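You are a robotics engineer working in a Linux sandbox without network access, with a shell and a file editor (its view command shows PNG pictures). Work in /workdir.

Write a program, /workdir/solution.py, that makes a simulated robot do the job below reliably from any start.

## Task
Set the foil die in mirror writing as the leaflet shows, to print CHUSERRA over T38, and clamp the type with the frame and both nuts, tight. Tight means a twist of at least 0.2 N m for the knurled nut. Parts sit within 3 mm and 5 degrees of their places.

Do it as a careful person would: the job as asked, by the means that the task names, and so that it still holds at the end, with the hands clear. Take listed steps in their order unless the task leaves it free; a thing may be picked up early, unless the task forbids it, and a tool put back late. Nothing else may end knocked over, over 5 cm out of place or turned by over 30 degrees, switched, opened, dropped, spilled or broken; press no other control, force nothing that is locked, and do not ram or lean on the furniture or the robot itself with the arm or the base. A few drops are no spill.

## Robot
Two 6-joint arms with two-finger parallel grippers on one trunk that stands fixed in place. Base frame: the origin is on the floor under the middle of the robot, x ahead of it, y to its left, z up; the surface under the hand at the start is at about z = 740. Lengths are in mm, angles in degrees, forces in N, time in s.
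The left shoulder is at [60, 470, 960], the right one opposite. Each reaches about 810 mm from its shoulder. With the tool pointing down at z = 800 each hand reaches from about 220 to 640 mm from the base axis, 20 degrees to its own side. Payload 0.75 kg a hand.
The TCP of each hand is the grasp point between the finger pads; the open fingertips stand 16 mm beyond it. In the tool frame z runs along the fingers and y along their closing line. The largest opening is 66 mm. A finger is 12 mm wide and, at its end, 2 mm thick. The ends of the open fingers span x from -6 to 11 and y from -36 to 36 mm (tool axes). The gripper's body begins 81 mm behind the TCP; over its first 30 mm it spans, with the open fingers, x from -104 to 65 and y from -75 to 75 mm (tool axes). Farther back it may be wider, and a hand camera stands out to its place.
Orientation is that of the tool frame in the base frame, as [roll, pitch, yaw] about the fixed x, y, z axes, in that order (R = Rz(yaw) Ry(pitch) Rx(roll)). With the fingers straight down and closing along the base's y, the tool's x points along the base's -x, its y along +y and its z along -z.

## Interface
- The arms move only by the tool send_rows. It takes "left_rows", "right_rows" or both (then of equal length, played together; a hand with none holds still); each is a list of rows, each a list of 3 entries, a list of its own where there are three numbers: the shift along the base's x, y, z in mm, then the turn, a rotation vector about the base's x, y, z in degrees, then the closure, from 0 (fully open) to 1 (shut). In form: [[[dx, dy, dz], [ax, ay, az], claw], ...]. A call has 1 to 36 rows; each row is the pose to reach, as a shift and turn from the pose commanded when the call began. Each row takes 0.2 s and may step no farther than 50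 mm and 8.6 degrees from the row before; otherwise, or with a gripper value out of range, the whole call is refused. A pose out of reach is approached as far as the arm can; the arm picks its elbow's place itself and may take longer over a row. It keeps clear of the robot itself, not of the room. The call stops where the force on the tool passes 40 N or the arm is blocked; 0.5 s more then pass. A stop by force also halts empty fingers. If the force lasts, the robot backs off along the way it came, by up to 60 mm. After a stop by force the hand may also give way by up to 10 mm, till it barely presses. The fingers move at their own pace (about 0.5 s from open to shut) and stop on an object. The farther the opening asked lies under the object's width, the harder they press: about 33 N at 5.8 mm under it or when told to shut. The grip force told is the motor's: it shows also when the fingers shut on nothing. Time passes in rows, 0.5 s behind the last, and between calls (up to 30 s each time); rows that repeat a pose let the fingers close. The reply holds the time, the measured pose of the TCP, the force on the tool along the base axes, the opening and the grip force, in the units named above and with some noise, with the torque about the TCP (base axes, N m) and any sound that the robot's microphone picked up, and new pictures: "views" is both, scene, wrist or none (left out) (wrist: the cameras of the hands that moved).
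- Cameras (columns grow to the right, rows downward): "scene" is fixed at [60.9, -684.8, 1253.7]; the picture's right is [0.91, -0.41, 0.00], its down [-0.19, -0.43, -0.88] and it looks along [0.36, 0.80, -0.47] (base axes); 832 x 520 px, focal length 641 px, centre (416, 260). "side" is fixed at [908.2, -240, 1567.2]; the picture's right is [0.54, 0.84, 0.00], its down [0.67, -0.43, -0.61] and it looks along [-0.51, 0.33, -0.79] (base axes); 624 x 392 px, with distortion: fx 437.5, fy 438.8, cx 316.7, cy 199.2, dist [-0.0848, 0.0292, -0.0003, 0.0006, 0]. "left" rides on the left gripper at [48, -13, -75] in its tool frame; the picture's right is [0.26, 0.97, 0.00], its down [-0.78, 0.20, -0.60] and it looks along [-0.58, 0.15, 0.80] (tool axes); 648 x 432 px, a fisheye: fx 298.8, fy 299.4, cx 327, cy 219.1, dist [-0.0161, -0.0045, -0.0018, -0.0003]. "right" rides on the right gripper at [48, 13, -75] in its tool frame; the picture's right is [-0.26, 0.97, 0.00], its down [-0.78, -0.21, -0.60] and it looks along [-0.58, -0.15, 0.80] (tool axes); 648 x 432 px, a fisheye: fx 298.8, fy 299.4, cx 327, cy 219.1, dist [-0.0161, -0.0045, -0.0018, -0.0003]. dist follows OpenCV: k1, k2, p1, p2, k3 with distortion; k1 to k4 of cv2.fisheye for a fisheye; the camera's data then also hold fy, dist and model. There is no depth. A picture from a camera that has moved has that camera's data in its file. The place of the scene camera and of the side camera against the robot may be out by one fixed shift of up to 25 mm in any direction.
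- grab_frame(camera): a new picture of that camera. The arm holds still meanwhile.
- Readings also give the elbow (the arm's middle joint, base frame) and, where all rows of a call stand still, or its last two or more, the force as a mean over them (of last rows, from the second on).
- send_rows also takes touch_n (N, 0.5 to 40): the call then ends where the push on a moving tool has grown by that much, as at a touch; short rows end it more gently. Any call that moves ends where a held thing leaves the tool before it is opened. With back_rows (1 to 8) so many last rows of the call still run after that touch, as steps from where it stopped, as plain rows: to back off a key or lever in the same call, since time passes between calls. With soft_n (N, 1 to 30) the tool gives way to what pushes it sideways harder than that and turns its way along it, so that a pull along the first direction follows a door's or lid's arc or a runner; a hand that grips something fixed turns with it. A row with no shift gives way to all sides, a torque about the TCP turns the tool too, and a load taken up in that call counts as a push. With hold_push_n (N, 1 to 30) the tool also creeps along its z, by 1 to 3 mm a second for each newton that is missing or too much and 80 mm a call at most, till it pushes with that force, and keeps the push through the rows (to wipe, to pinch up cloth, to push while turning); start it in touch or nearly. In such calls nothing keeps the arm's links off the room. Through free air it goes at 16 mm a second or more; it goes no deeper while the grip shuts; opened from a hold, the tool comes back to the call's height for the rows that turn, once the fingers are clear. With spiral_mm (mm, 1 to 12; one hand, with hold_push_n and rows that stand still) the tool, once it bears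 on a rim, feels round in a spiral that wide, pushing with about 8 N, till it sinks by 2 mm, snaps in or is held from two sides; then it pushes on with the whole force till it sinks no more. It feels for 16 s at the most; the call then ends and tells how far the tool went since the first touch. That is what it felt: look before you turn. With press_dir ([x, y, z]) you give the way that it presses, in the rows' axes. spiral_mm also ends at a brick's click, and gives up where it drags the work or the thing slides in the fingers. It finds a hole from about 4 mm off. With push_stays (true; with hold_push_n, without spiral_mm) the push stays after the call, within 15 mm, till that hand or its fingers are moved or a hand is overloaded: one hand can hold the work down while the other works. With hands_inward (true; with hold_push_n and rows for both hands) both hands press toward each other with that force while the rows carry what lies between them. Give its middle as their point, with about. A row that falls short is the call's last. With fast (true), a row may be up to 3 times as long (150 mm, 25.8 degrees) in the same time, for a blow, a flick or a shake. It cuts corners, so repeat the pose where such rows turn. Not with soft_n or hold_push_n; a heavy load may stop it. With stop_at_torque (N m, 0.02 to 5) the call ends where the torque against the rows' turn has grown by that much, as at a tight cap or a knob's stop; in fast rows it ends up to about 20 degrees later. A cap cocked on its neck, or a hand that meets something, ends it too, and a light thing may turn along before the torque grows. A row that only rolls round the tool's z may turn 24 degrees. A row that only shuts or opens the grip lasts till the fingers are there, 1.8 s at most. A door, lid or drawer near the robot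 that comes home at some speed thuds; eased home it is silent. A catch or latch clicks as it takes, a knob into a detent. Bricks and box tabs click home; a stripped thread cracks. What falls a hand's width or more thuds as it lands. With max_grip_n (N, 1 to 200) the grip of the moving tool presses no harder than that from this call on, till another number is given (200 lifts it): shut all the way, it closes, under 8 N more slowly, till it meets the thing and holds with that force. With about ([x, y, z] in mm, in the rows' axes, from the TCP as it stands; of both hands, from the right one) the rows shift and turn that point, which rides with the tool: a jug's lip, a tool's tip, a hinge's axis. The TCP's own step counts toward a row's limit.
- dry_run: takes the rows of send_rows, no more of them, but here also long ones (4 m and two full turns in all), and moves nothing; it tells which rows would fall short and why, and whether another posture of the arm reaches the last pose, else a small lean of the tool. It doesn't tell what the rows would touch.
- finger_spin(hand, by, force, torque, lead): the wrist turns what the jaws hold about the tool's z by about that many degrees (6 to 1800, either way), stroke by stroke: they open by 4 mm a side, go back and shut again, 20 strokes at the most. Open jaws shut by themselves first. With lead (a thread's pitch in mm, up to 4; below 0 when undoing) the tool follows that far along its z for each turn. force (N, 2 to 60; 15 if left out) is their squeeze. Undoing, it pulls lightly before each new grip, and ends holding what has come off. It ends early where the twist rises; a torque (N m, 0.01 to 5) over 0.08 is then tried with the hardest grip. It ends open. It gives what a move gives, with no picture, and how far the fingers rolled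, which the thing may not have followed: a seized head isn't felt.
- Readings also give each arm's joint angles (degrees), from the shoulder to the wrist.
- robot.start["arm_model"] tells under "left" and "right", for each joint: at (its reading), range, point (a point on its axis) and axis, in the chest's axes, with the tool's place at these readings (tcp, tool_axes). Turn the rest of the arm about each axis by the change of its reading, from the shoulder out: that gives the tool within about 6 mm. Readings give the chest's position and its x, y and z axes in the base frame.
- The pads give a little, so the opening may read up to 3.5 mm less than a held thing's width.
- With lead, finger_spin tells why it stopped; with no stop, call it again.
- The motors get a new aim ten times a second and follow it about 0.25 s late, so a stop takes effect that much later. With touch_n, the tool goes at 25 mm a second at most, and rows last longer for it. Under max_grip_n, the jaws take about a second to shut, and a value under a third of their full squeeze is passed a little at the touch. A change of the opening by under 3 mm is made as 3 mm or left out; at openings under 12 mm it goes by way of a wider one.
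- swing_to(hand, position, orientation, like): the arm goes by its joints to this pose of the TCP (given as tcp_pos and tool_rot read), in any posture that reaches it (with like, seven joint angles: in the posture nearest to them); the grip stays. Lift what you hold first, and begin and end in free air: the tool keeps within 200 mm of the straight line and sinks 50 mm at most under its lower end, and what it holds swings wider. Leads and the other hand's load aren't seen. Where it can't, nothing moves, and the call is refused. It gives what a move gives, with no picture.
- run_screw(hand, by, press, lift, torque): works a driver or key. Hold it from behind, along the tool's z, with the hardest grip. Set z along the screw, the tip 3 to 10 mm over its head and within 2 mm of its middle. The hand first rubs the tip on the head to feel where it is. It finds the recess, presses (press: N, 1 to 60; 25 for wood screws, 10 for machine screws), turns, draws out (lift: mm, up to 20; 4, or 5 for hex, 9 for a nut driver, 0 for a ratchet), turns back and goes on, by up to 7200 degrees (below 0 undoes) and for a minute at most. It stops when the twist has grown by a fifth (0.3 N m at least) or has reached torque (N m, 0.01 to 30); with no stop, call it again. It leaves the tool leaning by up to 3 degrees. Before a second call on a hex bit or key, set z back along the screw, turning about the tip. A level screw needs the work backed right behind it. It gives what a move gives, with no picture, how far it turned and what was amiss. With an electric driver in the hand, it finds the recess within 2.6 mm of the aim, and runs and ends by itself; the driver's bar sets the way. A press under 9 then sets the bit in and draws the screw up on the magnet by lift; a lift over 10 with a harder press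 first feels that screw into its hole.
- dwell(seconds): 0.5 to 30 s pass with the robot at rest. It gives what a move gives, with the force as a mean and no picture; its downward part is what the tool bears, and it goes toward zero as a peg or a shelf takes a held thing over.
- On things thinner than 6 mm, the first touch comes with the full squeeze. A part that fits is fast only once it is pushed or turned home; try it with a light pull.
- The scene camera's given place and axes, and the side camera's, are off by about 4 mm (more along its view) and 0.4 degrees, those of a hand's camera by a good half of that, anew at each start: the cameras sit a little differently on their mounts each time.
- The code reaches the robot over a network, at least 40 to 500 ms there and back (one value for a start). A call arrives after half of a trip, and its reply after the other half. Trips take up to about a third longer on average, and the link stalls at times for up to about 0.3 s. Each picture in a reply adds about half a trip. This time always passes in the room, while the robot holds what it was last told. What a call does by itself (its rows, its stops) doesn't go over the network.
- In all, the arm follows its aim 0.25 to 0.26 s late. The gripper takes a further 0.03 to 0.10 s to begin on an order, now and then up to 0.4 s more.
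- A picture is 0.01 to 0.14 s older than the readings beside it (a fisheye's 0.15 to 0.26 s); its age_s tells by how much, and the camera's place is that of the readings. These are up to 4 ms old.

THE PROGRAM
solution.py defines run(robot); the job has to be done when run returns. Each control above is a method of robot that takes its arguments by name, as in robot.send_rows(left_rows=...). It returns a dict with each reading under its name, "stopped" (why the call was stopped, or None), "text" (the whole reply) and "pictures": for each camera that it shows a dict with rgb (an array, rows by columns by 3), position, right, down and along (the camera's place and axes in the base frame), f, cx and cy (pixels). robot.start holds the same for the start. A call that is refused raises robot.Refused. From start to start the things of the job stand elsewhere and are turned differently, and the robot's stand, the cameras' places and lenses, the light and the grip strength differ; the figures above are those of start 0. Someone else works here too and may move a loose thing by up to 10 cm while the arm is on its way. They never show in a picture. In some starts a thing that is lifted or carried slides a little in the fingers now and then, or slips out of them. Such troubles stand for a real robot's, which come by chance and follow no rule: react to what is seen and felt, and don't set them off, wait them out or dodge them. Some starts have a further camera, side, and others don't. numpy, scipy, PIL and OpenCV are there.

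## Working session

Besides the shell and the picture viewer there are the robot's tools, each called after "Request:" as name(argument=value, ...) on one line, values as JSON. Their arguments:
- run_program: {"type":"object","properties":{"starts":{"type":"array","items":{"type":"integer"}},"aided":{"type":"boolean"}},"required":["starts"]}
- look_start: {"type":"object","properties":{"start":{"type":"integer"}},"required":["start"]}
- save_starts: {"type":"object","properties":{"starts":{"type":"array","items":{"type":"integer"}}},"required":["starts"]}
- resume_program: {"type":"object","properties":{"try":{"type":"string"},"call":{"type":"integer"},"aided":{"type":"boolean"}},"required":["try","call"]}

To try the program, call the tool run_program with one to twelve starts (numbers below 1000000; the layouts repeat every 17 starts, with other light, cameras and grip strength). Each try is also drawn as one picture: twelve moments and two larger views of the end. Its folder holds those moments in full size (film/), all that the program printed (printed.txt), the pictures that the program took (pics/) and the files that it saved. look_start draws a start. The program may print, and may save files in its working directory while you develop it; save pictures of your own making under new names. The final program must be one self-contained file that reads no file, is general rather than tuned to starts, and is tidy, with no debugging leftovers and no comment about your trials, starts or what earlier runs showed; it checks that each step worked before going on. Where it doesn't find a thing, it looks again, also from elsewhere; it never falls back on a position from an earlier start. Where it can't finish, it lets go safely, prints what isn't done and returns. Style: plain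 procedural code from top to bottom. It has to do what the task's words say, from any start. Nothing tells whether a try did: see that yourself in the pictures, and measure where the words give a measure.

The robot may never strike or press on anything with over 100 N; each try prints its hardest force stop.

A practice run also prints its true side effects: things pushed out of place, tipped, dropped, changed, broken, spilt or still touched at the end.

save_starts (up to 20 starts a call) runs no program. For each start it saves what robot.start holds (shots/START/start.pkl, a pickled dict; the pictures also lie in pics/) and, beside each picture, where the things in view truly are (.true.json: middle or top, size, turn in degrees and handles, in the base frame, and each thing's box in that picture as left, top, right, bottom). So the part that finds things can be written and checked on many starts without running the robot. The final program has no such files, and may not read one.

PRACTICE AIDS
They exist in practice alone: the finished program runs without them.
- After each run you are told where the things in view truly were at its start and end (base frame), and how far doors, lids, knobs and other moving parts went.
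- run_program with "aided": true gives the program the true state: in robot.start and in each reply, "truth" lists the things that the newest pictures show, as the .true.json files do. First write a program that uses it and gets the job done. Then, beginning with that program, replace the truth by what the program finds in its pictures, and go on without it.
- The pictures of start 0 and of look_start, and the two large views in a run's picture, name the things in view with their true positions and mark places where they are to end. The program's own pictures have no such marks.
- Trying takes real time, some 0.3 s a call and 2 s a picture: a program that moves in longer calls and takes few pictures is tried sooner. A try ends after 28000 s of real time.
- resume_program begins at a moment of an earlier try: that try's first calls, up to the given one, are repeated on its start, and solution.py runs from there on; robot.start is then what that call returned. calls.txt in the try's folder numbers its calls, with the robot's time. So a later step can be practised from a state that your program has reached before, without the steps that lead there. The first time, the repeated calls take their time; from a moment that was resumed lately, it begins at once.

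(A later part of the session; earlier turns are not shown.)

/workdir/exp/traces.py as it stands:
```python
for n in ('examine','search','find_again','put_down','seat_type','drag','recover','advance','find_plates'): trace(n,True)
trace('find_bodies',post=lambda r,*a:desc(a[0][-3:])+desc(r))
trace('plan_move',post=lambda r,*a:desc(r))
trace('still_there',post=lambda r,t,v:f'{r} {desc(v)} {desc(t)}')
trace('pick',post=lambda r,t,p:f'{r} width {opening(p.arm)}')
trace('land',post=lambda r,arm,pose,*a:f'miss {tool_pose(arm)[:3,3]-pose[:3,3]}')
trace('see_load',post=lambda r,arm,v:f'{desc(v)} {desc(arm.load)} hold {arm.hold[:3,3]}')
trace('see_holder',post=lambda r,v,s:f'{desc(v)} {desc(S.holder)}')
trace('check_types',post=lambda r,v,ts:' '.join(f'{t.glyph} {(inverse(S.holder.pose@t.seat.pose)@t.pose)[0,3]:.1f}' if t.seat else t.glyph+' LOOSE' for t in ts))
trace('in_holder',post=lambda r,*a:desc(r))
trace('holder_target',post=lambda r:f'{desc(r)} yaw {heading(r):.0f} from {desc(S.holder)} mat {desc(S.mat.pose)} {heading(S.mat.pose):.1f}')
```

View /workdir/v/m.png

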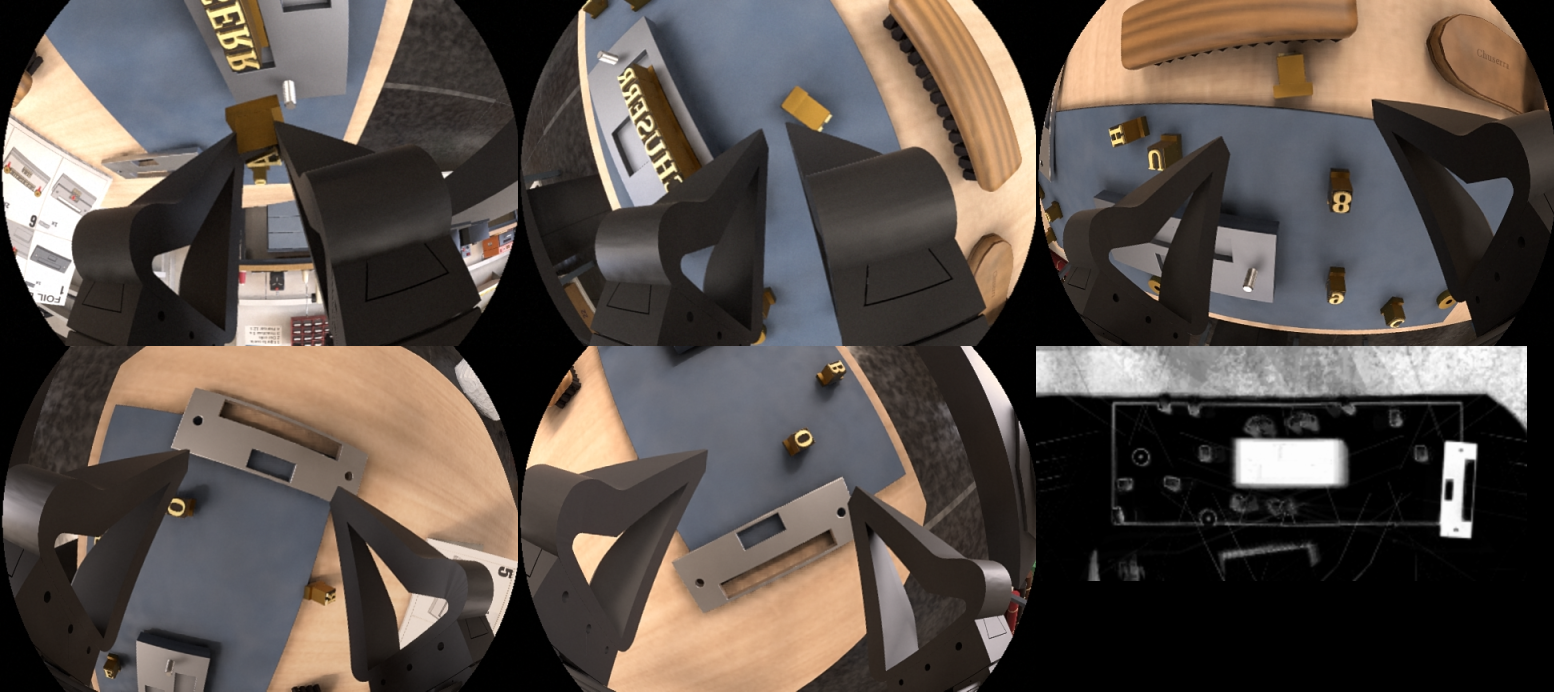

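```bash
cd /workdir; ls; wc -l p/*.py; cat build.sh
```

```text
armfit.py
both.sh
build.sh
cams13.pkl
cams13_1.0.pkl
cams13_2.2.pkl
d2.py
dev.py
dims.py
exp
mont.py
p
p_old3
pics
plot.py
runs
shots
solution.py
src
start0
sub.py
t.py
tcal.py
tcam.py
tfin.py
tfin2.py
tfind.py
tgl.py
tgl2.py
tlag.py
tmod.py
tmod2.py
tr.sh
tsurv.py
v
   25 p/00_head.py
   72 p/10_geometry.py
   65 p/20_arm.py
  122 p/30_motion.py
  105 p/40_camera.py
  138 p/45_shapes.py
   70 p/50_edges.py
  222 p/55_find.py
  128 p/60_calibrate.py
  122 p/62_room.py
   92 p/65_plan.py
  111 p/70_look.py
  127 p/75_handle.py
  123 p/80_holder.py
   82 p/82_seat.py
   71 p/90_job.py
 1675 total
# build.sh [dev tail extra] ; no args -> clean build
cat p/*.py > solution.py
if [ -n "$1" ]; then python3 - "$@" <<'PY'
import sys
t=open('exp/spy.py').read().replace("exec(open('/workdir/exp/traces.py').read()) if 0 else None\n","").replace('TRACES\n',open('exp/traces.py').read()+''.join(open(f).read() for f in sys.argv[1:] if f!='dev'))
open('solution.py','a').write(t)
PY
fi
python3 -c "import ast;ast.parse(open('solution.py').read())"
```

```bash
cd /workdir; cat p/00_head.py p/10_geometry.py p/20_arm.py p/30_motion.py
```

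```text
"""Sets CHUSERRA over T38 in the type holder, then clamps the type with the frame and both nuts.

Lengths are in mm and angles in degrees. A pose is a 4 x 4 matrix in the base frame; most helpers also take stacks of them.
"""
from types import SimpleNamespace as Record

import cv2
import numpy as np
from scipy.optimize import least_squares
from scipy.spatial.transform import Rotation

TABLE = 740.0
MAT = TABLE + 8

S = Record()  # what the robot knows during one run


class Mishap(Exception):
    """Raised when a step did not work and has to be tried anew."""


class Unfinished(Exception):
    """Raised when the job cannot be taken any further."""


# ---------------------------------------------------------------- geometry

X, Y, Z = 0, 1, 2


def turn(axis, angle):
    angle = np.radians(angle)
    pose = np.tile(np.eye(4), np.shape(angle) + (1, 1))
    a, b = (axis + 1) % 3, (axis + 2) % 3
    pose[..., a, a] = pose[..., b, b] = np.cos(angle)
    pose[..., b, a] = np.sin(angle)
    pose[..., a, b] = -np.sin(angle)
    return pose


def shift(x, y, z):
    place = np.stack(np.broadcast_arrays(x, y, z), -1)
    pose = np.tile(np.eye(4), place.shape[:-1] + (1, 1))
    pose[..., :3, 3] = place
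    return pose


def placed(pose, place):
    """The same orientation at another place."""
    pose = pose + 0 * shift(*np.moveaxis(place, -1, 0))
    pose[..., :3, 3] = place
    return pose


def nudged(pose, step):
    """Turns a pose about its origin by the rotation vector step[:3] and shifts it by step[3:]."""
    moved = pose.copy()
    moved[:3, :3] = cv2.Rodrigues(np.radians(step[:3]))[0] @ pose[:3, :3]
    moved[:3, 3] += step[3:]
    return moved


def difference(pose, origin):
    """The step that nudges origin to pose."""
    spin = Rotation.from_matrix(pose[..., :3, :3] @ np.swapaxes(origin[..., :3, :3], -1, -2))
    return np.concatenate([spin.as_rotvec(degrees=True), pose[..., :3, 3] - origin[..., :3, 3]], -1)


def apply(pose, points):
    return points @ np.swapaxes(pose[..., :3, :3], -1, -2) + pose[..., None, :3, 3]


def norm(vectors):
    return np.linalg.norm(vectors, axis=-1)


def unit(vectors):
    return vectors / np.maximum(norm(vectors), 1e-9)[..., None]


def heading(pose):
    return np.degrees(np.arctan2(pose[..., 1, 0], pose[..., 0, 0]))


def lean(pose):
    return np.degrees(np.arccos(np.clip(pose[..., 2, 2], -1, 1)))


def grid(*axes):
    """All combinations of the given values, as one flat array for each axis."""
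    return [values.ravel() for values in np.meshgrid(*axes, indexing="ij")]


inverse = np.linalg.inv
DOWN = turn(Y, 180)


# ---------------------------------------------------------------- arm kinematics

UPPER_ARM = np.array([59.55, 0, 300])
FOREARM = 300.0
HAND = 199.75


def forward(arm, q):
    q = np.moveaxis(q, -1, 0)
    return (shift(*arm.shoulder) @ turn(Z, -arm.side * q[0]) @ turn(Y, q[1]) @ shift(*UPPER_ARM)
            @ turn(Y, q[2] - 90) @ shift(FOREARM, 0, 0) @ turn(X, -arm.side * q[3]) @ turn(Y, q[4])
            @ turn(X, -arm.side * q[5]) @ shift(HAND, 0, 0) @ turn(Y, 90))


def wrist(arm, tool):
    """The wrist centre as seen from the shoulder."""
    return tool[..., :3, 3] - HAND * tool[..., :3, 2] - arm.shoulder


def backward(arm, tool):
    centre, upper = wrist(arm, tool), norm(UPPER_ARM)
    span = np.minimum(norm(centre), upper + FOREARM - 1e-6)
    bend = np.arctan2(UPPER_ARM[0], UPPER_ARM[2])
    waist = np.degrees(np.arctan2(centre[..., 1], centre[..., 0]))
    shoulder = np.degrees(np.arctan2(norm(centre[..., :2]), centre[..., 2]) - bend
                          - np.arccos(np.clip((upper**2 + span**2 - FOREARM**2) / (2 * upper * span), -1, 1)))
    elbow = 180 + np.degrees(bend - np.arccos((upper**2 + FOREARM**2 - span**2) / (2 * upper * FOREARM)))
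    rest = turn(Y, 90 - shoulder - elbow) @ turn(Z, -waist) @ tool @ turn(Y, -90)
    roll = np.degrees(np.arctan2(rest[..., 1, 0], -rest[..., 2, 0]))
    pitch = np.degrees(np.arccos(np.clip(rest[..., 0, 0], -1, 1)))
    spin = np.degrees(np.arctan2(rest[..., 0, 1], rest[..., 0, 2]))
    return np.stack([-arm.side * waist, shoulder, elbow, -arm.side * roll, pitch, -arm.side * spin], -1)


def leverage(arm, q):
    """How far out the wrist is, from -1 (folded) to 1 (stretched); the joints sag in step with it."""
    out = (UPPER_ARM[0] * np.cos(np.radians(q[..., 1])) + UPPER_ARM[2] * np.sin(np.radians(q[..., 1]))
           + FOREARM * np.sin(np.radians(q[..., 1] + q[..., 2])))
    return out / 150 - 3


def true_pose(arm, q):
    """Where the tool really is at these readings: the joints and the shoulder's place are off by the arm's errors."""
    return shift(*arm.error[6:]) @ forward(arm, q + arm.error[:6])


def joints_for(arm, tool):
    """The joint readings at which the tool truly has this pose."""
    return backward(arm, shift(*-arm.error[6:]) @ tool) - arm.error[:6]


def read_joints(arm):
    pose = shift(*S.reply[arm.name + "_tcp_pos"])
    pose[:3, :3] = Rotation.from_euler("xyz", S.reply[arm.name + "_tool_rot"], degrees=True).as_matrix()
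    return backward(arm, pose)


def tool_pose(arm):
    return true_pose(arm, read_joints(arm))


def opening(arm):
    return S.reply[arm.name + "_grip_width"]


# ---------------------------------------------------------------- motion

WIDEST = 66.0
REACH = 578.0  # from the shoulder to the wrist
UP = np.array([0, 0, 1.0])


def lag(arm, q):
    """How far the soft joints rest from their aim when they arrive in their present directions."""
    out = leverage(arm, q)
    sag = np.array([0, 1.19 + 0.54 * out, 0.44 + 0.1 * out, 0, -0.07, 0])
    friction = np.array([0.15, 1.08 + 0.24 * out, 0.43, 0.17, 0.26, 0.15])
    return sag - arm.direction * friction + arm.bias[(arm.direction > 0).astype(int), np.arange(6)]


def restart(arm):
    """Takes the arm's present pose as the one that it was sent to."""
    arm.aim = arm.farthest = read_joints(arm)
    arm.goal = tool_pose(arm)


def play(arm, aims, **options):
    """Sends joint aims as rows, in as many calls as the limits ask for."""
    rows = [arm.aim]
    for aim in aims:
        step = difference(forward(arm, aim), forward(arm, rows[-1]))
        parts = int(max(norm(step[:3]) / 7.8, norm(step[3:]) / 44, np.abs(aim - rows[-1]).max() / 12)) + 1
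        rows += list(np.linspace(rows[-1], aim, parts + 1)[1:])
    rows = np.array(rows[1:])
    while len(rows):
        steps = difference(forward(arm, rows[:36]), forward(arm, arm.aim))
        count = int(np.cumprod(norm(steps[:, :3]) < 165).sum())
        message = [[step[3:].tolist(), step[:3].tolist(), arm.closure] for step in steps[:count]]
        S.reply = S.robot.send_rows(**{arm.name + "_rows": message}, **(options if count == len(rows) else {}))
        arm.aim, rows = rows[count - 1], rows[count:]
        if S.reply["stopped"] or "out of reach" in S.reply["text"]:
            restart(arm)
            arm.astray = True
            raise Mishap(S.reply["stopped"] or "a pose is out of reach")


def follow(arm, path, **options):
    """Leads the joints along a path, aiming ahead of them by their lag."""
    aims = []
    for q in path:
        arm.direction = np.where((q - arm.farthest) * arm.direction < -0.15, -arm.direction, arm.direction)
        arm.farthest = np.where((q - arm.farthest) * arm.direction > 0, q, arm.farthest)
        aims.append(q - lag(arm, q))
    arm.goal = true_pose(arm, path[-1])
    play(arm, aims + aims[-1:], **options)


def eased(share):
    share = np.clip(share, 0, 1)
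    return share**2 * (3 - 2 * share)


def line(arm, start, end, pace):
    """Joint path of a straight move between two tool poses, at pace mm a row and slow at both ends."""
    step = difference(end, start)
    count = int(max(norm(step[3:]) / pace, norm(step[:3]) / min(pace, 5))) + 3
    return joints_for(arm, np.array([nudged(start, step * share) for share in eased(np.arange(1, count + 1) / count)]))


def move(arm, *poses, pace=4, **options):
    """Goes straight from one tool pose to the next."""
    follow(arm, np.concatenate([line(arm, start, end, pace) for start, end in zip((arm.goal,) + poses, poses)]), **options)


def sweep(arm, start, end):
    """Joint path between two tool poses that turns the wrist the way its joints allow and keeps the height between theirs."""
    first, last = joints_for(arm, start), joints_for(arm, end)
    count = int(max(norm(end[:3, 3] - start[:3, 3]) / 28, np.abs(last - first).max() / 6)) + 2
    share = np.arange(1, count + 1)[:, None] / count
    share = (share + eased(share)) / 2
    poses = true_pose(arm, first + (last - first) * share)
    poses[:, 2, 3] = start[2, 3] + (end[2, 3] - start[2, 3]) * share[:, 0]
    return joints_for(arm, within_reach(arm, poses, REACH + 10))


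def within_reach(arm, poses, reach):
    """Tool poses drawn towards the shoulder, where they lie too far from it."""
    x, y, z = np.moveaxis(wrist(arm, poses) - arm.error[6:], -1, 0)
    share = np.minimum(np.sqrt(reach**2 - z**2) / np.hypot(x, y) - 1, 0)
    return shift(x * share, y * share, 0) @ poses


def land(arm, pose, tolerance, way=-UP, loop=0.7, **options):
    """Brings the tool to rest at a pose. The joints stick when they start from rest, so each try comes in anew along
    the given way, with a loop of some degrees for the joints that would hardly turn, and is corrected by the last miss.
    """
    q = joints_for(arm, pose)
    back = joints_for(arm, shift(*-10 * way) @ pose) - q
    aside = np.where(np.abs(back) > 0.1, np.sign(back), -arm.direction) * np.maximum(loop - np.abs(back), 0)
    share = np.arange(1, 11)[:, None] / 10
    arrival = q + back * (1 - eased((share - 0.2) / 0.8)) + aside * (1 - eased(share * 2))
    for _ in range(6):
        follow(arm, np.r_[line(arm, arm.goal, true_pose(arm, q + back + aside), 8), arrival], **options)
        arm.bias[(arm.direction > 0).astype(int), np.arange(6)] += np.clip(0.6 * (read_joints(arm) - q), -0.4, 0.4)
        if norm(tool_pose(arm)[:3, 3] - pose[:3, 3]) < tolerance:
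            break


def anchor(arm, pose):
    """Swings the motors' aim to a pose in free air, so that it is exactly known again."""
    q = joints_for(arm, pose)
    aim = forward(arm, q)
    angles = Rotation.from_matrix(aim[:3, :3]).as_euler("xyz", degrees=True)
    S.reply = S.robot.swing_to(hand=arm.name, position=aim[:3, 3].tolist(), orientation=angles.tolist(), like=np.insert(q, 2, 0).tolist())
    restart(arm)
    arm.aim, arm.astray = q, False


def set_jaws(arm, width):
    """Opens or shuts the fingers. Tells the opening that they then have."""
    closure = float(np.clip(1 - width / WIDEST, 0, 1))
    if closure != arm.closure:
        arm.closure = closure
        play(arm, [arm.aim] * 2)
    return opening(arm)
```

```bash
cd /workdir; cat p/40_camera.py p/45_shapes.py p/50_edges.py
```

```text
# ---------------------------------------------------------------- pictures

# A finger as convex pieces; x and z in the tool frame, y from the middle of the jaws when they are shut.
FINGER = [np.array([(x, y, z) for x, z, *across in piece for y in across]) for piece in (
    [(6, 16.4, 0.2, 2.5), (-3.4, 16.4, 0.2, 2.5), (17, -37, 5.5, 26), (-22, -37, 5.5, 26)],
    [(17, -37, 5.5, 26), (23.6, -44, 6.2, 28), (26, -51, 6.8, 30), (22, -58, 7.4, 30), (-28, -56, 7, 28), (-22, -37, 5.5, 26)],
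    [(17, -58, 7.5, 31), (17, -80, 9, 31), (-21, -58, 7.5, 31), (-21, -80, 9, 31)])]


def on_both_fingers(points, width):
    return [(points + [0, width / 2, 0]) * [1, side, 1] for side in (1, -1)]


def bent(angle, lens):
    square = angle * angle
    return 1 + square * (lens[0] + square * (lens[1] + square * (lens[2] + square * lens[3])))


def pixels(view, local):
    """Where points given in the camera's own axes show in its fisheye picture."""
    radius = np.hypot(local[..., 0], local[..., 1]) + 1e-9
    angle = np.arctan2(radius, local[..., 2])
    return local[..., :2] * (angle * bent(angle, view.lens) / radius)[..., None] * view.focal + view.centre


def project(view, points):
    return pixels(view, (points - view.pose[:3, 3]) @ view.pose[:3, :3])


def rays(view, spots):
    flat = (spots - view.centre) / view.focal
    angle = norm(flat)
    for _ in range(5):
        angle = norm(flat) / bent(angle, view.lens)
    return np.concatenate([unit(flat) * np.sin(angle)[..., None], np.cos(angle)[..., None]], -1) @ view.pose[:3, :3].T


def at_height(view, spots, height):
    ray = rays(view, spots)
    return view.pose[:3, 3] + ray * ((height - view.pose[2, 3]) / np.minimum(ray[..., 2], -0.05))[..., None]


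def sample(image, spots):
    """The picture's values at any array of pixel positions; zero outside it."""
    flat = spots.reshape(-1, 2).astype(np.float32)
    padded = np.resize(flat, (len(flat) // 1024 + 1, 1024, 2))
    values = cv2.remap(image, padded, None, cv2.INTER_LINEAR)
    return values.reshape((-1,) + image.shape[2:])[:len(flat)].reshape(spots.shape[:-1] + image.shape[2:])


def outline(view, points):
    """The outline of a convex body in the picture."""
    sight = points - view.pose[:3, 3]
    axis = unit(unit(sight).mean(0))
    across = np.linalg.svd(axis[None])[2][1:]
    corners = points[cv2.convexHull((sight @ across.T / (sight @ axis)[:, None]).astype(np.float32), returnPoints=False).ravel()]
    return project(view, np.linspace(corners, np.roll(corners, -1, 0), 8, endpoint=False, axis=1).reshape(-1, 3))


def painted(view, bodies, grow=0):
    """Mask of the pixels that convex bodies cover."""
    mask = np.zeros(view.rgb.shape[:2], np.uint8)
    for body in bodies:
        cv2.fillPoly(mask, [np.round(outline(view, body) * 8).astype(np.int32)], 1, shift=3)
    return cv2.dilate(mask, cv2.getStructuringElement(cv2.MORPH_ELLIPSE, (2 * grow + 1,) * 2)) > 0


def clear_of_fingers(view, margin):
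    tool = view.pose @ inverse(view.arm.mount)
    fingers = [apply(tool, side) for piece in FINGER for side in on_both_fingers(piece, view.opening)]
    rows, columns = np.indices(view.rgb.shape[:2])
    inside = np.hypot(columns - view.centre[0], rows - view.centre[1]) < 1.05 * view.focal[0]
    return (inside & ~painted(view, fingers, margin)).astype(np.float32)


def given_pose(picture):
    pose = shift(*picture["position"])
    pose[:3, :3] = Rotation.from_matrix(np.array([picture["right"], picture["down"], picture["along"]]).T).as_matrix()
    return pose


def new_view(arm, margin=3):
    """The hand camera's picture in the last reply, with its colours sorted out."""
    picture = S.reply["pictures"][arm.name]
    q = read_joints(arm)
    view = Record(arm=arm, q=q, opening=opening(arm), pose=true_pose(arm, q) @ arm.mount, rgb=picture["rgb"],
                  focal=np.array([picture["f"], picture["fy"]]), centre=np.array([picture["cx"], picture["cy"]]),
                  lens=picture["dist"])
    view.clear = clear_of_fingers(view, margin)
    smooth = cv2.GaussianBlur(view.rgb.astype(np.float32), (0, 0), 0.8)
    red, green, blue = np.moveaxis(np.log(smooth + 6), -1, 0)
    blue, yellow, view.bright = blue - red, green - (blue + red) / 2, smooth.mean(-1)
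    view.light = (view.rgb.astype(np.float32) / 255) ** 2.2
    lit = (view.clear > 0) & (view.bright > 40)
    counts, levels = np.histogram(blue[lit], np.arange(-0.1, 0.9, 0.02))
    counts = np.convolve(counts, np.ones(3), "same")
    mat = lit & (blue > levels[np.flatnonzero(counts >= counts.max() / 4)[-1]] - 0.08)
    if mat.sum() > 4000 and np.median(blue[mat]) > arm.mat_colour[0] - 0.12:
        arm.mat_colour = np.median(blue[mat]), np.median(yellow[mat])
    view.blue, yellow = blue - arm.mat_colour[0], yellow - arm.mat_colour[1]
    view.brass = np.clip((yellow - 0.085 - np.clip(view.bright - 200, 0, 30) / 700) / 0.04, -1, 1)
    view.steel = np.clip(np.minimum(-view.blue - 0.12, 0.43 + view.blue - 2 * yellow) / 0.05, -1, 1) * lit
    return view


# ---------------------------------------------------------------- shapes of the things

MAT_SIZE = np.array([236.0, 640.0])
WIDTHS = dict(zip("CHUSERAT386BO", (14, 16, 15, 12, 13, 14, 15, 14, 12, 13, 13, 14, 15)))
TYPE_HEIGHT, FACE_HEIGHT, FOOT_HEIGHT = 28.0, 26.5, 8.0
HOLDER_TOP, POCKET_FLOOR, STUD_TOP, STUD_X, ROW_Y = 20.0, 13.0, 40.0, 75.0, 18.0

# The faces of the type from above, one digit of brightness for each square mm.
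FACES = {"CHUSERA": """
.............. 1111111..111111. ..111...111111. ....1111...1 111111111111. 1......111111. 1..111333111133
.3567777631... 1577776226777751 167773.26788761 .267777752.. 1578777777763 ...13677777773 .....27872...11
178644579962.. .36997311379963. .27831..279972. .4986456883. .68655579974. ..15996559983. .....49995....1
184....169971. ..4996....6994.. ..67.....6996.. .494...1697. .661...6996.. ..2896..28971. ....1699871...1
173.....28994. ..4996....6994.. ..67.....6996.. .371...16981 .44....6996.. ..4995..28971. ....2898573...1
.2.......6997. ..4996....6994.. ..671....6996.. ..1..1368983 .1121..6995.. ..4995..28971. ....4997275...1
.........59981 ..499611116994.. ..671....6996.. ..136789997. ..164.16995.. ..2896..28971. ....6995.571..1
.........49983 ..499877778994.. ..671....6996.. .2689999973. ..178778995.. ..16984248971. ...28992.283..1
.........59983 ..599755558994.. ..671....6996.. 1699998752.. ..177568995.. ...1699889971. ...499821275..1
.........59981 ..4996....6994.. ..671....6996.. 49997531.... ..163..6995.. ....599538971. ...6998888971.1
141......6997. ..4996....6994.. ..571....6995.. 49962....141 12.2...6995.. ...3897118971. ..28995334583.1
471.....28994. ..4996....6994.. ..482...17994.. 4994.....383 461....6995.. ..17994.28971. ..49971...175.1
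483....169961. ..4996....6994.. ..2861.159982.. 1895....1584 482....6995.. ..49971.28971. .17995.....571.
388644579861.. .269972..379952. ...488779984... .48864457884 486554579973. .38983.148973. .489961...15851
.356677652.... 1678876226787751 ....3677752.... ..2577776641 3788878888871 37775..3777761 1677773...46763
.............. 1111111..111111. ......111...... ............ 111111111111. .111.......11. ..............1""", "T386BO": """
.1111111111111 .....1111... ............. ............. .............. .......11......
16877777777763 ..146777763. ..136777641.. .146777531... ...35677777751 ...146676642...
18755799755683 .1689855696. .16897479861. .2886579862.. ..48986689963. ..268865689741.
173..5996..273 .49994..286. .38983.38984. .286..169961. .17995.17994.. .279841.138983.
172..4996..161 .59982...54. .59982.28995. .163...38994. .28983.17994.. .59961....59961
.2...4996...2. .49993...... .49982.28994. .......18996. .17993.17994.. .7994.....39983
.....5996..... .16997321... .27995259972. ...3454489981 ..4896237994.. 18983.....28994
.....5996..... ..3799874... ..379888973.. .168988899981 ..2699889994.. 38983.....28994
.....5996..... .26897552... .16896359862. .599952279983 .27986448993.. 38983.....28994
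.....5996..... 179972...... .59971.17995. 189971..79981 .6996..17983.. 38983.....28994
.....5996..... 38995.....1. 17996...79971 18997..179971 17994..17993.. 17994.....39983
.....5996..... 38995....361 17996...69971 18997..28995. 17994...7993.. .5995.....59961
.....5996..... 179972...583 .69971.17996. .69981.49982. .6995..17994.. .38983...27983.
...13699731... .37997445881 .27996469972. .3899548984.. .379854589952. ..489743479841.
...37788873... ..246777765. ..256777652.. ..25787762... ..257777777751 ...367777753...
....111111.... .....1111... .....111..... ....1111..... .....111111111 .....13331....."""}
GLYPHS = {glyph: cv2.resize(np.float32([list(row) for row in rows.replace(".", "0").split()[index::len(glyphs)]]), None,
                            fx=4, fy=4, interpolation=cv2.INTER_CUBIC)[2:-2, 2:-2]
          for glyphs, rows in FACES.items() for index, glyph in enumerate(glyphs)}


def ring(corners):
    corners = np.array(corners, float)
    return np.stack([corners, np.roll(corners, -1, 0)], 1)


def rectangle(x, y0, y1, z):
    return ring([(-x, y0, z), (x, y0, z), (x, y1, z), (-x, y1, z)])


def circle(x, z, radius, count=16):
    angle = np.arange(count) * 2 * np.pi / count
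    return ring(np.c_[x + radius * np.cos(angle), radius * np.sin(angle), np.full(count, z)])


def prism(lower, upper):
    return np.concatenate([lower, upper, np.stack([lower[:, 0], upper[:, 0]], 1)])


def block(x, y0, y1, z0, z1):
    return prism(rectangle(x, y0, y1, z0), rectangle(x, y0, y1, z1))


def new_shape(edges, boxes, spacing):
    """A shape has points along its edges, to be looked for in pictures, and boxes (x0, y0, z0, x1, y1, z1) that hide things."""
    edges = np.concatenate(edges)
    span = edges[:, 1] - edges[:, 0]
    counts = np.maximum(norm(span) // spacing, 1).astype(int)
    which = np.repeat(np.arange(len(edges)), counts)
    share = np.concatenate([np.arange(1, count + 1) / (count + 1) for count in counts])
    return Record(points=edges[which, 0] + span[which] * share[:, None], along=unit(span)[which], which=which,
                  boxes=np.sort(np.reshape(boxes, (-1, 2, 3)).astype(float), 1))


def type_shape(glyph):
    """The edges of a type's body and, where it is known, of its glyph, which outshine those round the face."""
    x = WIDTHS.get(glyph, 14) / 2
    profile = [(12, 0), (12, FOOT_HEIGHT), (8, FOOT_HEIGHT), (8, FACE_HEIGHT)]
    profile += [(-y, z) for y, z in profile[::-1]]
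    edges = [prism(*(ring([(side, y, z) for y, z in profile]) for side in (-x, x)))]
    if glyph:
        edges = [edges[0][edges[0][..., 2].min(1) < FACE_HEIGHT]]
        fine = cv2.resize(GLYPHS[glyph], None, fx=4, fy=4, interpolation=cv2.INTER_CUBIC)
        for contour in cv2.findContours(np.uint8(fine > 4.5), cv2.RETR_LIST, cv2.CHAIN_APPROX_NONE)[0]:
            corners = (contour[::20, 0] - np.array(fine.shape[::-1]) / 2 + 0.5) * [1, -1] / 16
            edges.append(ring(np.c_[corners, np.full(len(corners), TYPE_HEIGHT - 0.3)]))
    return new_shape(edges, [(-x, -12, 0, x, 12, FOOT_HEIGHT), (-x, -8, 0, x, 8, FACE_HEIGHT)], 1.6)


def plate_boxes(x, y, long_x, short_x, near, far, z0, z1):
    """The boxes that make up a plate with a long and a short opening."""
    return ([(-x, y0, z0, x, y1, z1) for y0, y1 in ((far, y), (-near, near), (-y, -far))]
            + [(side * end, 0, z0, side * x, row * y, z1) for side in (1, -1) for end, row in ((long_x, 1), (short_x, -1))])


MAT_SHAPE = new_shape([block(118, -320, 320, TABLE - MAT, 0)], [(-118, -320, TABLE - MAT, 118, 320, 0)], 8)
HOLDER_SHAPE = new_shape(
    [block(92.3, -40, 40, 0, HOLDER_TOP), block(59, 5.4, 30.6, POCKET_FLOOR, HOLDER_TOP),
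     block(20.5, -30.6, -5.4, POCKET_FLOOR, HOLDER_TOP)],
    plate_boxes(92.3, 40, 59, 20.5, 5.4, 30.6, 0, HOLDER_TOP) + [(-92.3, -40, 0, 92.3, 40, POCKET_FLOOR)]
    + [(x - 4, -4, 0, x + 4, 4, STUD_TOP) for x in (-STUD_X, STUD_X)], 3)
FRAME_SHAPE = new_shape(
    [block(90, -30, 30, 0, 8), block(59.7, 9.2, 26.8, 0, 8), block(21.3, -26.8, -9.2, 0, 8),
     circle(STUD_X, 8, 4.6), circle(-STUD_X, 8, 4.6)], plate_boxes(90, 30, 59.7, 21.3, 9.2, 26.8, 0, 8), 3)
NUT_SHAPE = new_shape([circle(0, 10, 13, 32), circle(0, 0, 13, 32), circle(0, 10, 4)],
                      [(-x, -y, 0, x, y, 10) for x, y in ((12.4, 3.4), (11.1, 6.4), (9.1, 9.1), (6.4, 11.1), (3.4, 12.4))], 3)
TYPE_SHAPES = {glyph: type_shape(glyph) for glyph in [*WIDTHS, None]}


def type_skin():
    """Patches of a type's surface: their middles, and their normals as long as their areas."""
    patches = []
    for low, high in np.array([[(-7, -12, 0), (7, 12, FOOT_HEIGHT)], [(-7, -8, FOOT_HEIGHT), (7, 8, TYPE_HEIGHT - 0.5)]]):
        for axis in np.eye(3):
            cells = np.maximum(np.round((high - low) * (1 - axis) / 4), 1)
            middles = np.stack(grid(*[(np.arange(count) + 0.5) / count for count in cells]), 1)
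            area = np.prod(((high - low) / cells)[axis == 0])
            patches += [np.r_[low + (high - low) * (middle + axis * side / 2), axis * side * area] for middle in middles for side in (-1, 1)]
    patches = np.array(patches)
    return patches[(np.abs(patches[:, 2] - FOOT_HEIGHT) > 0.1) | (np.abs(patches[:, 1]) > 8)]


def nut_skin():
    patches = []
    for x, y, _ in circle(0, 0, 1)[:, 0]:
        patches += [(13 * x, 13 * y, z, 17 * x, 17 * y, 0) for z in (1.7, 5, 8.3)]
        patches += [(radius * x, radius * y, 10, 0, 0, 1.2 * radius) for radius in (5.5, 8.5, 11.5)]
    return np.array(patches)


SKINS = {"type": type_skin(), "nut": nut_skin()}


# ---------------------------------------------------------------- fitting shapes to the edges in pictures

def hidden(eye, points, thing):
    back = inverse(thing.pose)
    eye, points = apply(back, eye[None]), apply(back, points)
    reach = norm(points - eye)[:, None]
    ray = (points - eye)[:, None] / reach[..., None] + 1e-9
    first, second = (thing.shape.boxes[:, 0] + 0.03 - eye) / ray, (thing.shape.boxes[:, 1] - 0.03 - eye) / ray
    enter, leave = np.minimum(first, second).max(2), np.maximum(first, second).min(2)
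    return ((enter < leave) & (leave > 0) & (enter < reach - 0.02)).any(1)


def edge_offsets(view, spots, normals, reach):
    """How far along each normal the picture has an edge, and how clear it is."""
    steps = np.arange(-reach - 1, reach + 1.1, 0.5)
    beside = normals[:, ::-1] * [1.5, -1.5]
    profile = sum(sample(view.light, (spots + side * beside)[:, None] + normals[:, None] * steps[:, None]) for side in (-1, 0, 1)) / 3
    slope = norm(profile[:, 2:] - profile[:, :-2])
    before, middle, after, steps = slope[:, :-2], slope[:, 1:-1], slope[:, 2:], steps[2:-2]
    contrast = (middle >= before) * (middle > after) * middle / (norm(profile[:, 2:-2]) + 0.01) ** 0.55
    best = (np.minimum(contrast, 0.1 + contrast / 10) * np.exp(-(steps / reach) ** 2)).argmax(1)
    pick = np.arange(len(best)), best
    offset = steps[best] + (before - after)[pick] / np.minimum(before - 2 * middle + after, -1e-9)[pick] / 4
    return offset, np.clip(contrast[pick] / 0.05 - 0.35, 0, 1)


def edge_misses(view, thing, others, reach):
    """Visible edge points of a thing, with the pixels by which they miss the picture's edges and the pixels per mm of a shift."""
    eye, points = view.pose[:3, 3], apply(thing.pose, thing.shape.points)
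    seen = np.flatnonzero((sample(view.clear, project(view, points)) > 0.99) & (norm(points - eye) < 420))
    for other in [thing] + others:
        seen = seen[~hidden(eye, points[seen], other)]
    points, along, which = points[seen], thing.shape.along[seen] @ thing.pose[:3, :3].T, thing.shape.which[seen]
    spots = project(view, points)
    slopes = np.stack([project(view, points + axis * 0.1) - spots for axis in np.eye(3)], 1) * 10
    along = unit(np.einsum("ni,nij->nj", along, slopes))
    normals = along[:, ::-1] * [-1, 1]
    offsets, weights = edge_offsets(view, spots, normals, reach)
    if reach < 3:
        apart = spots[:, None] - spots
        crowded = ((np.abs(np.sum(apart * normals[:, None], 2)) < 2.5) & (np.abs(np.sum(apart * along[:, None], 2)) < 5)
                   & (np.abs(along @ along.T) > 0.93) & (which[:, None] != which) & (np.abs(which[:, None] - which) > 1))
        weights[crowded.any(1)] = 0
    return points, offsets, np.einsum("nij,nj->ni", slopes, normals), weights


def fit(views, things, spread, reaches=(6, 4, 2.5, 2, 2), others=(), axes=np.eye(4), pivot=None):
    """The rigid motion that lays the things' edges on the pictures' edges, and the share of edge points that then agree.

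    spread gives the likely turn about and shift along the given axes; the turn is about the pivot.
    """
    pivot = things[0].pose[:3, 3] if pivot is None else pivot
    frame = np.kron(np.eye(2), axes[:3, :3])
    prior = frame @ np.diag(1 / np.square(spread, dtype=float)) @ frame.T
    step, motion = np.zeros(6), np.eye(4)
    for reach in reaches:
        moved = [Record(shape=thing.shape, pose=motion @ thing.pose) for thing in things]
        found = [edge_misses(view, thing, [other for other in moved if other is not thing] + list(others), reach)
                 for view in views for thing in moved]
        points, misses, slopes, weights = (np.concatenate(column) for column in zip(*found))
        slopes = np.c_[np.radians(np.cross(points - pivot - step[3:], slopes)), slopes]
        change = np.zeros(6)
        for _ in range(5):
            trust = weights / (1 + ((misses - slopes @ change) * 4 / reach) ** 2) * 4 / reach**2 * min(60 / (weights.sum() + 1), 1)
            change = np.linalg.solve(slopes.T * trust @ slopes + prior, slopes.T * trust @ misses - prior @ step)
        step += change
        motion = nudged(shift(*pivot), step) @ shift(*-pivot)
    return motion, np.sum(weights * (np.abs(misses - slopes @ change) < 1)) / max(len(weights), 20)
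```

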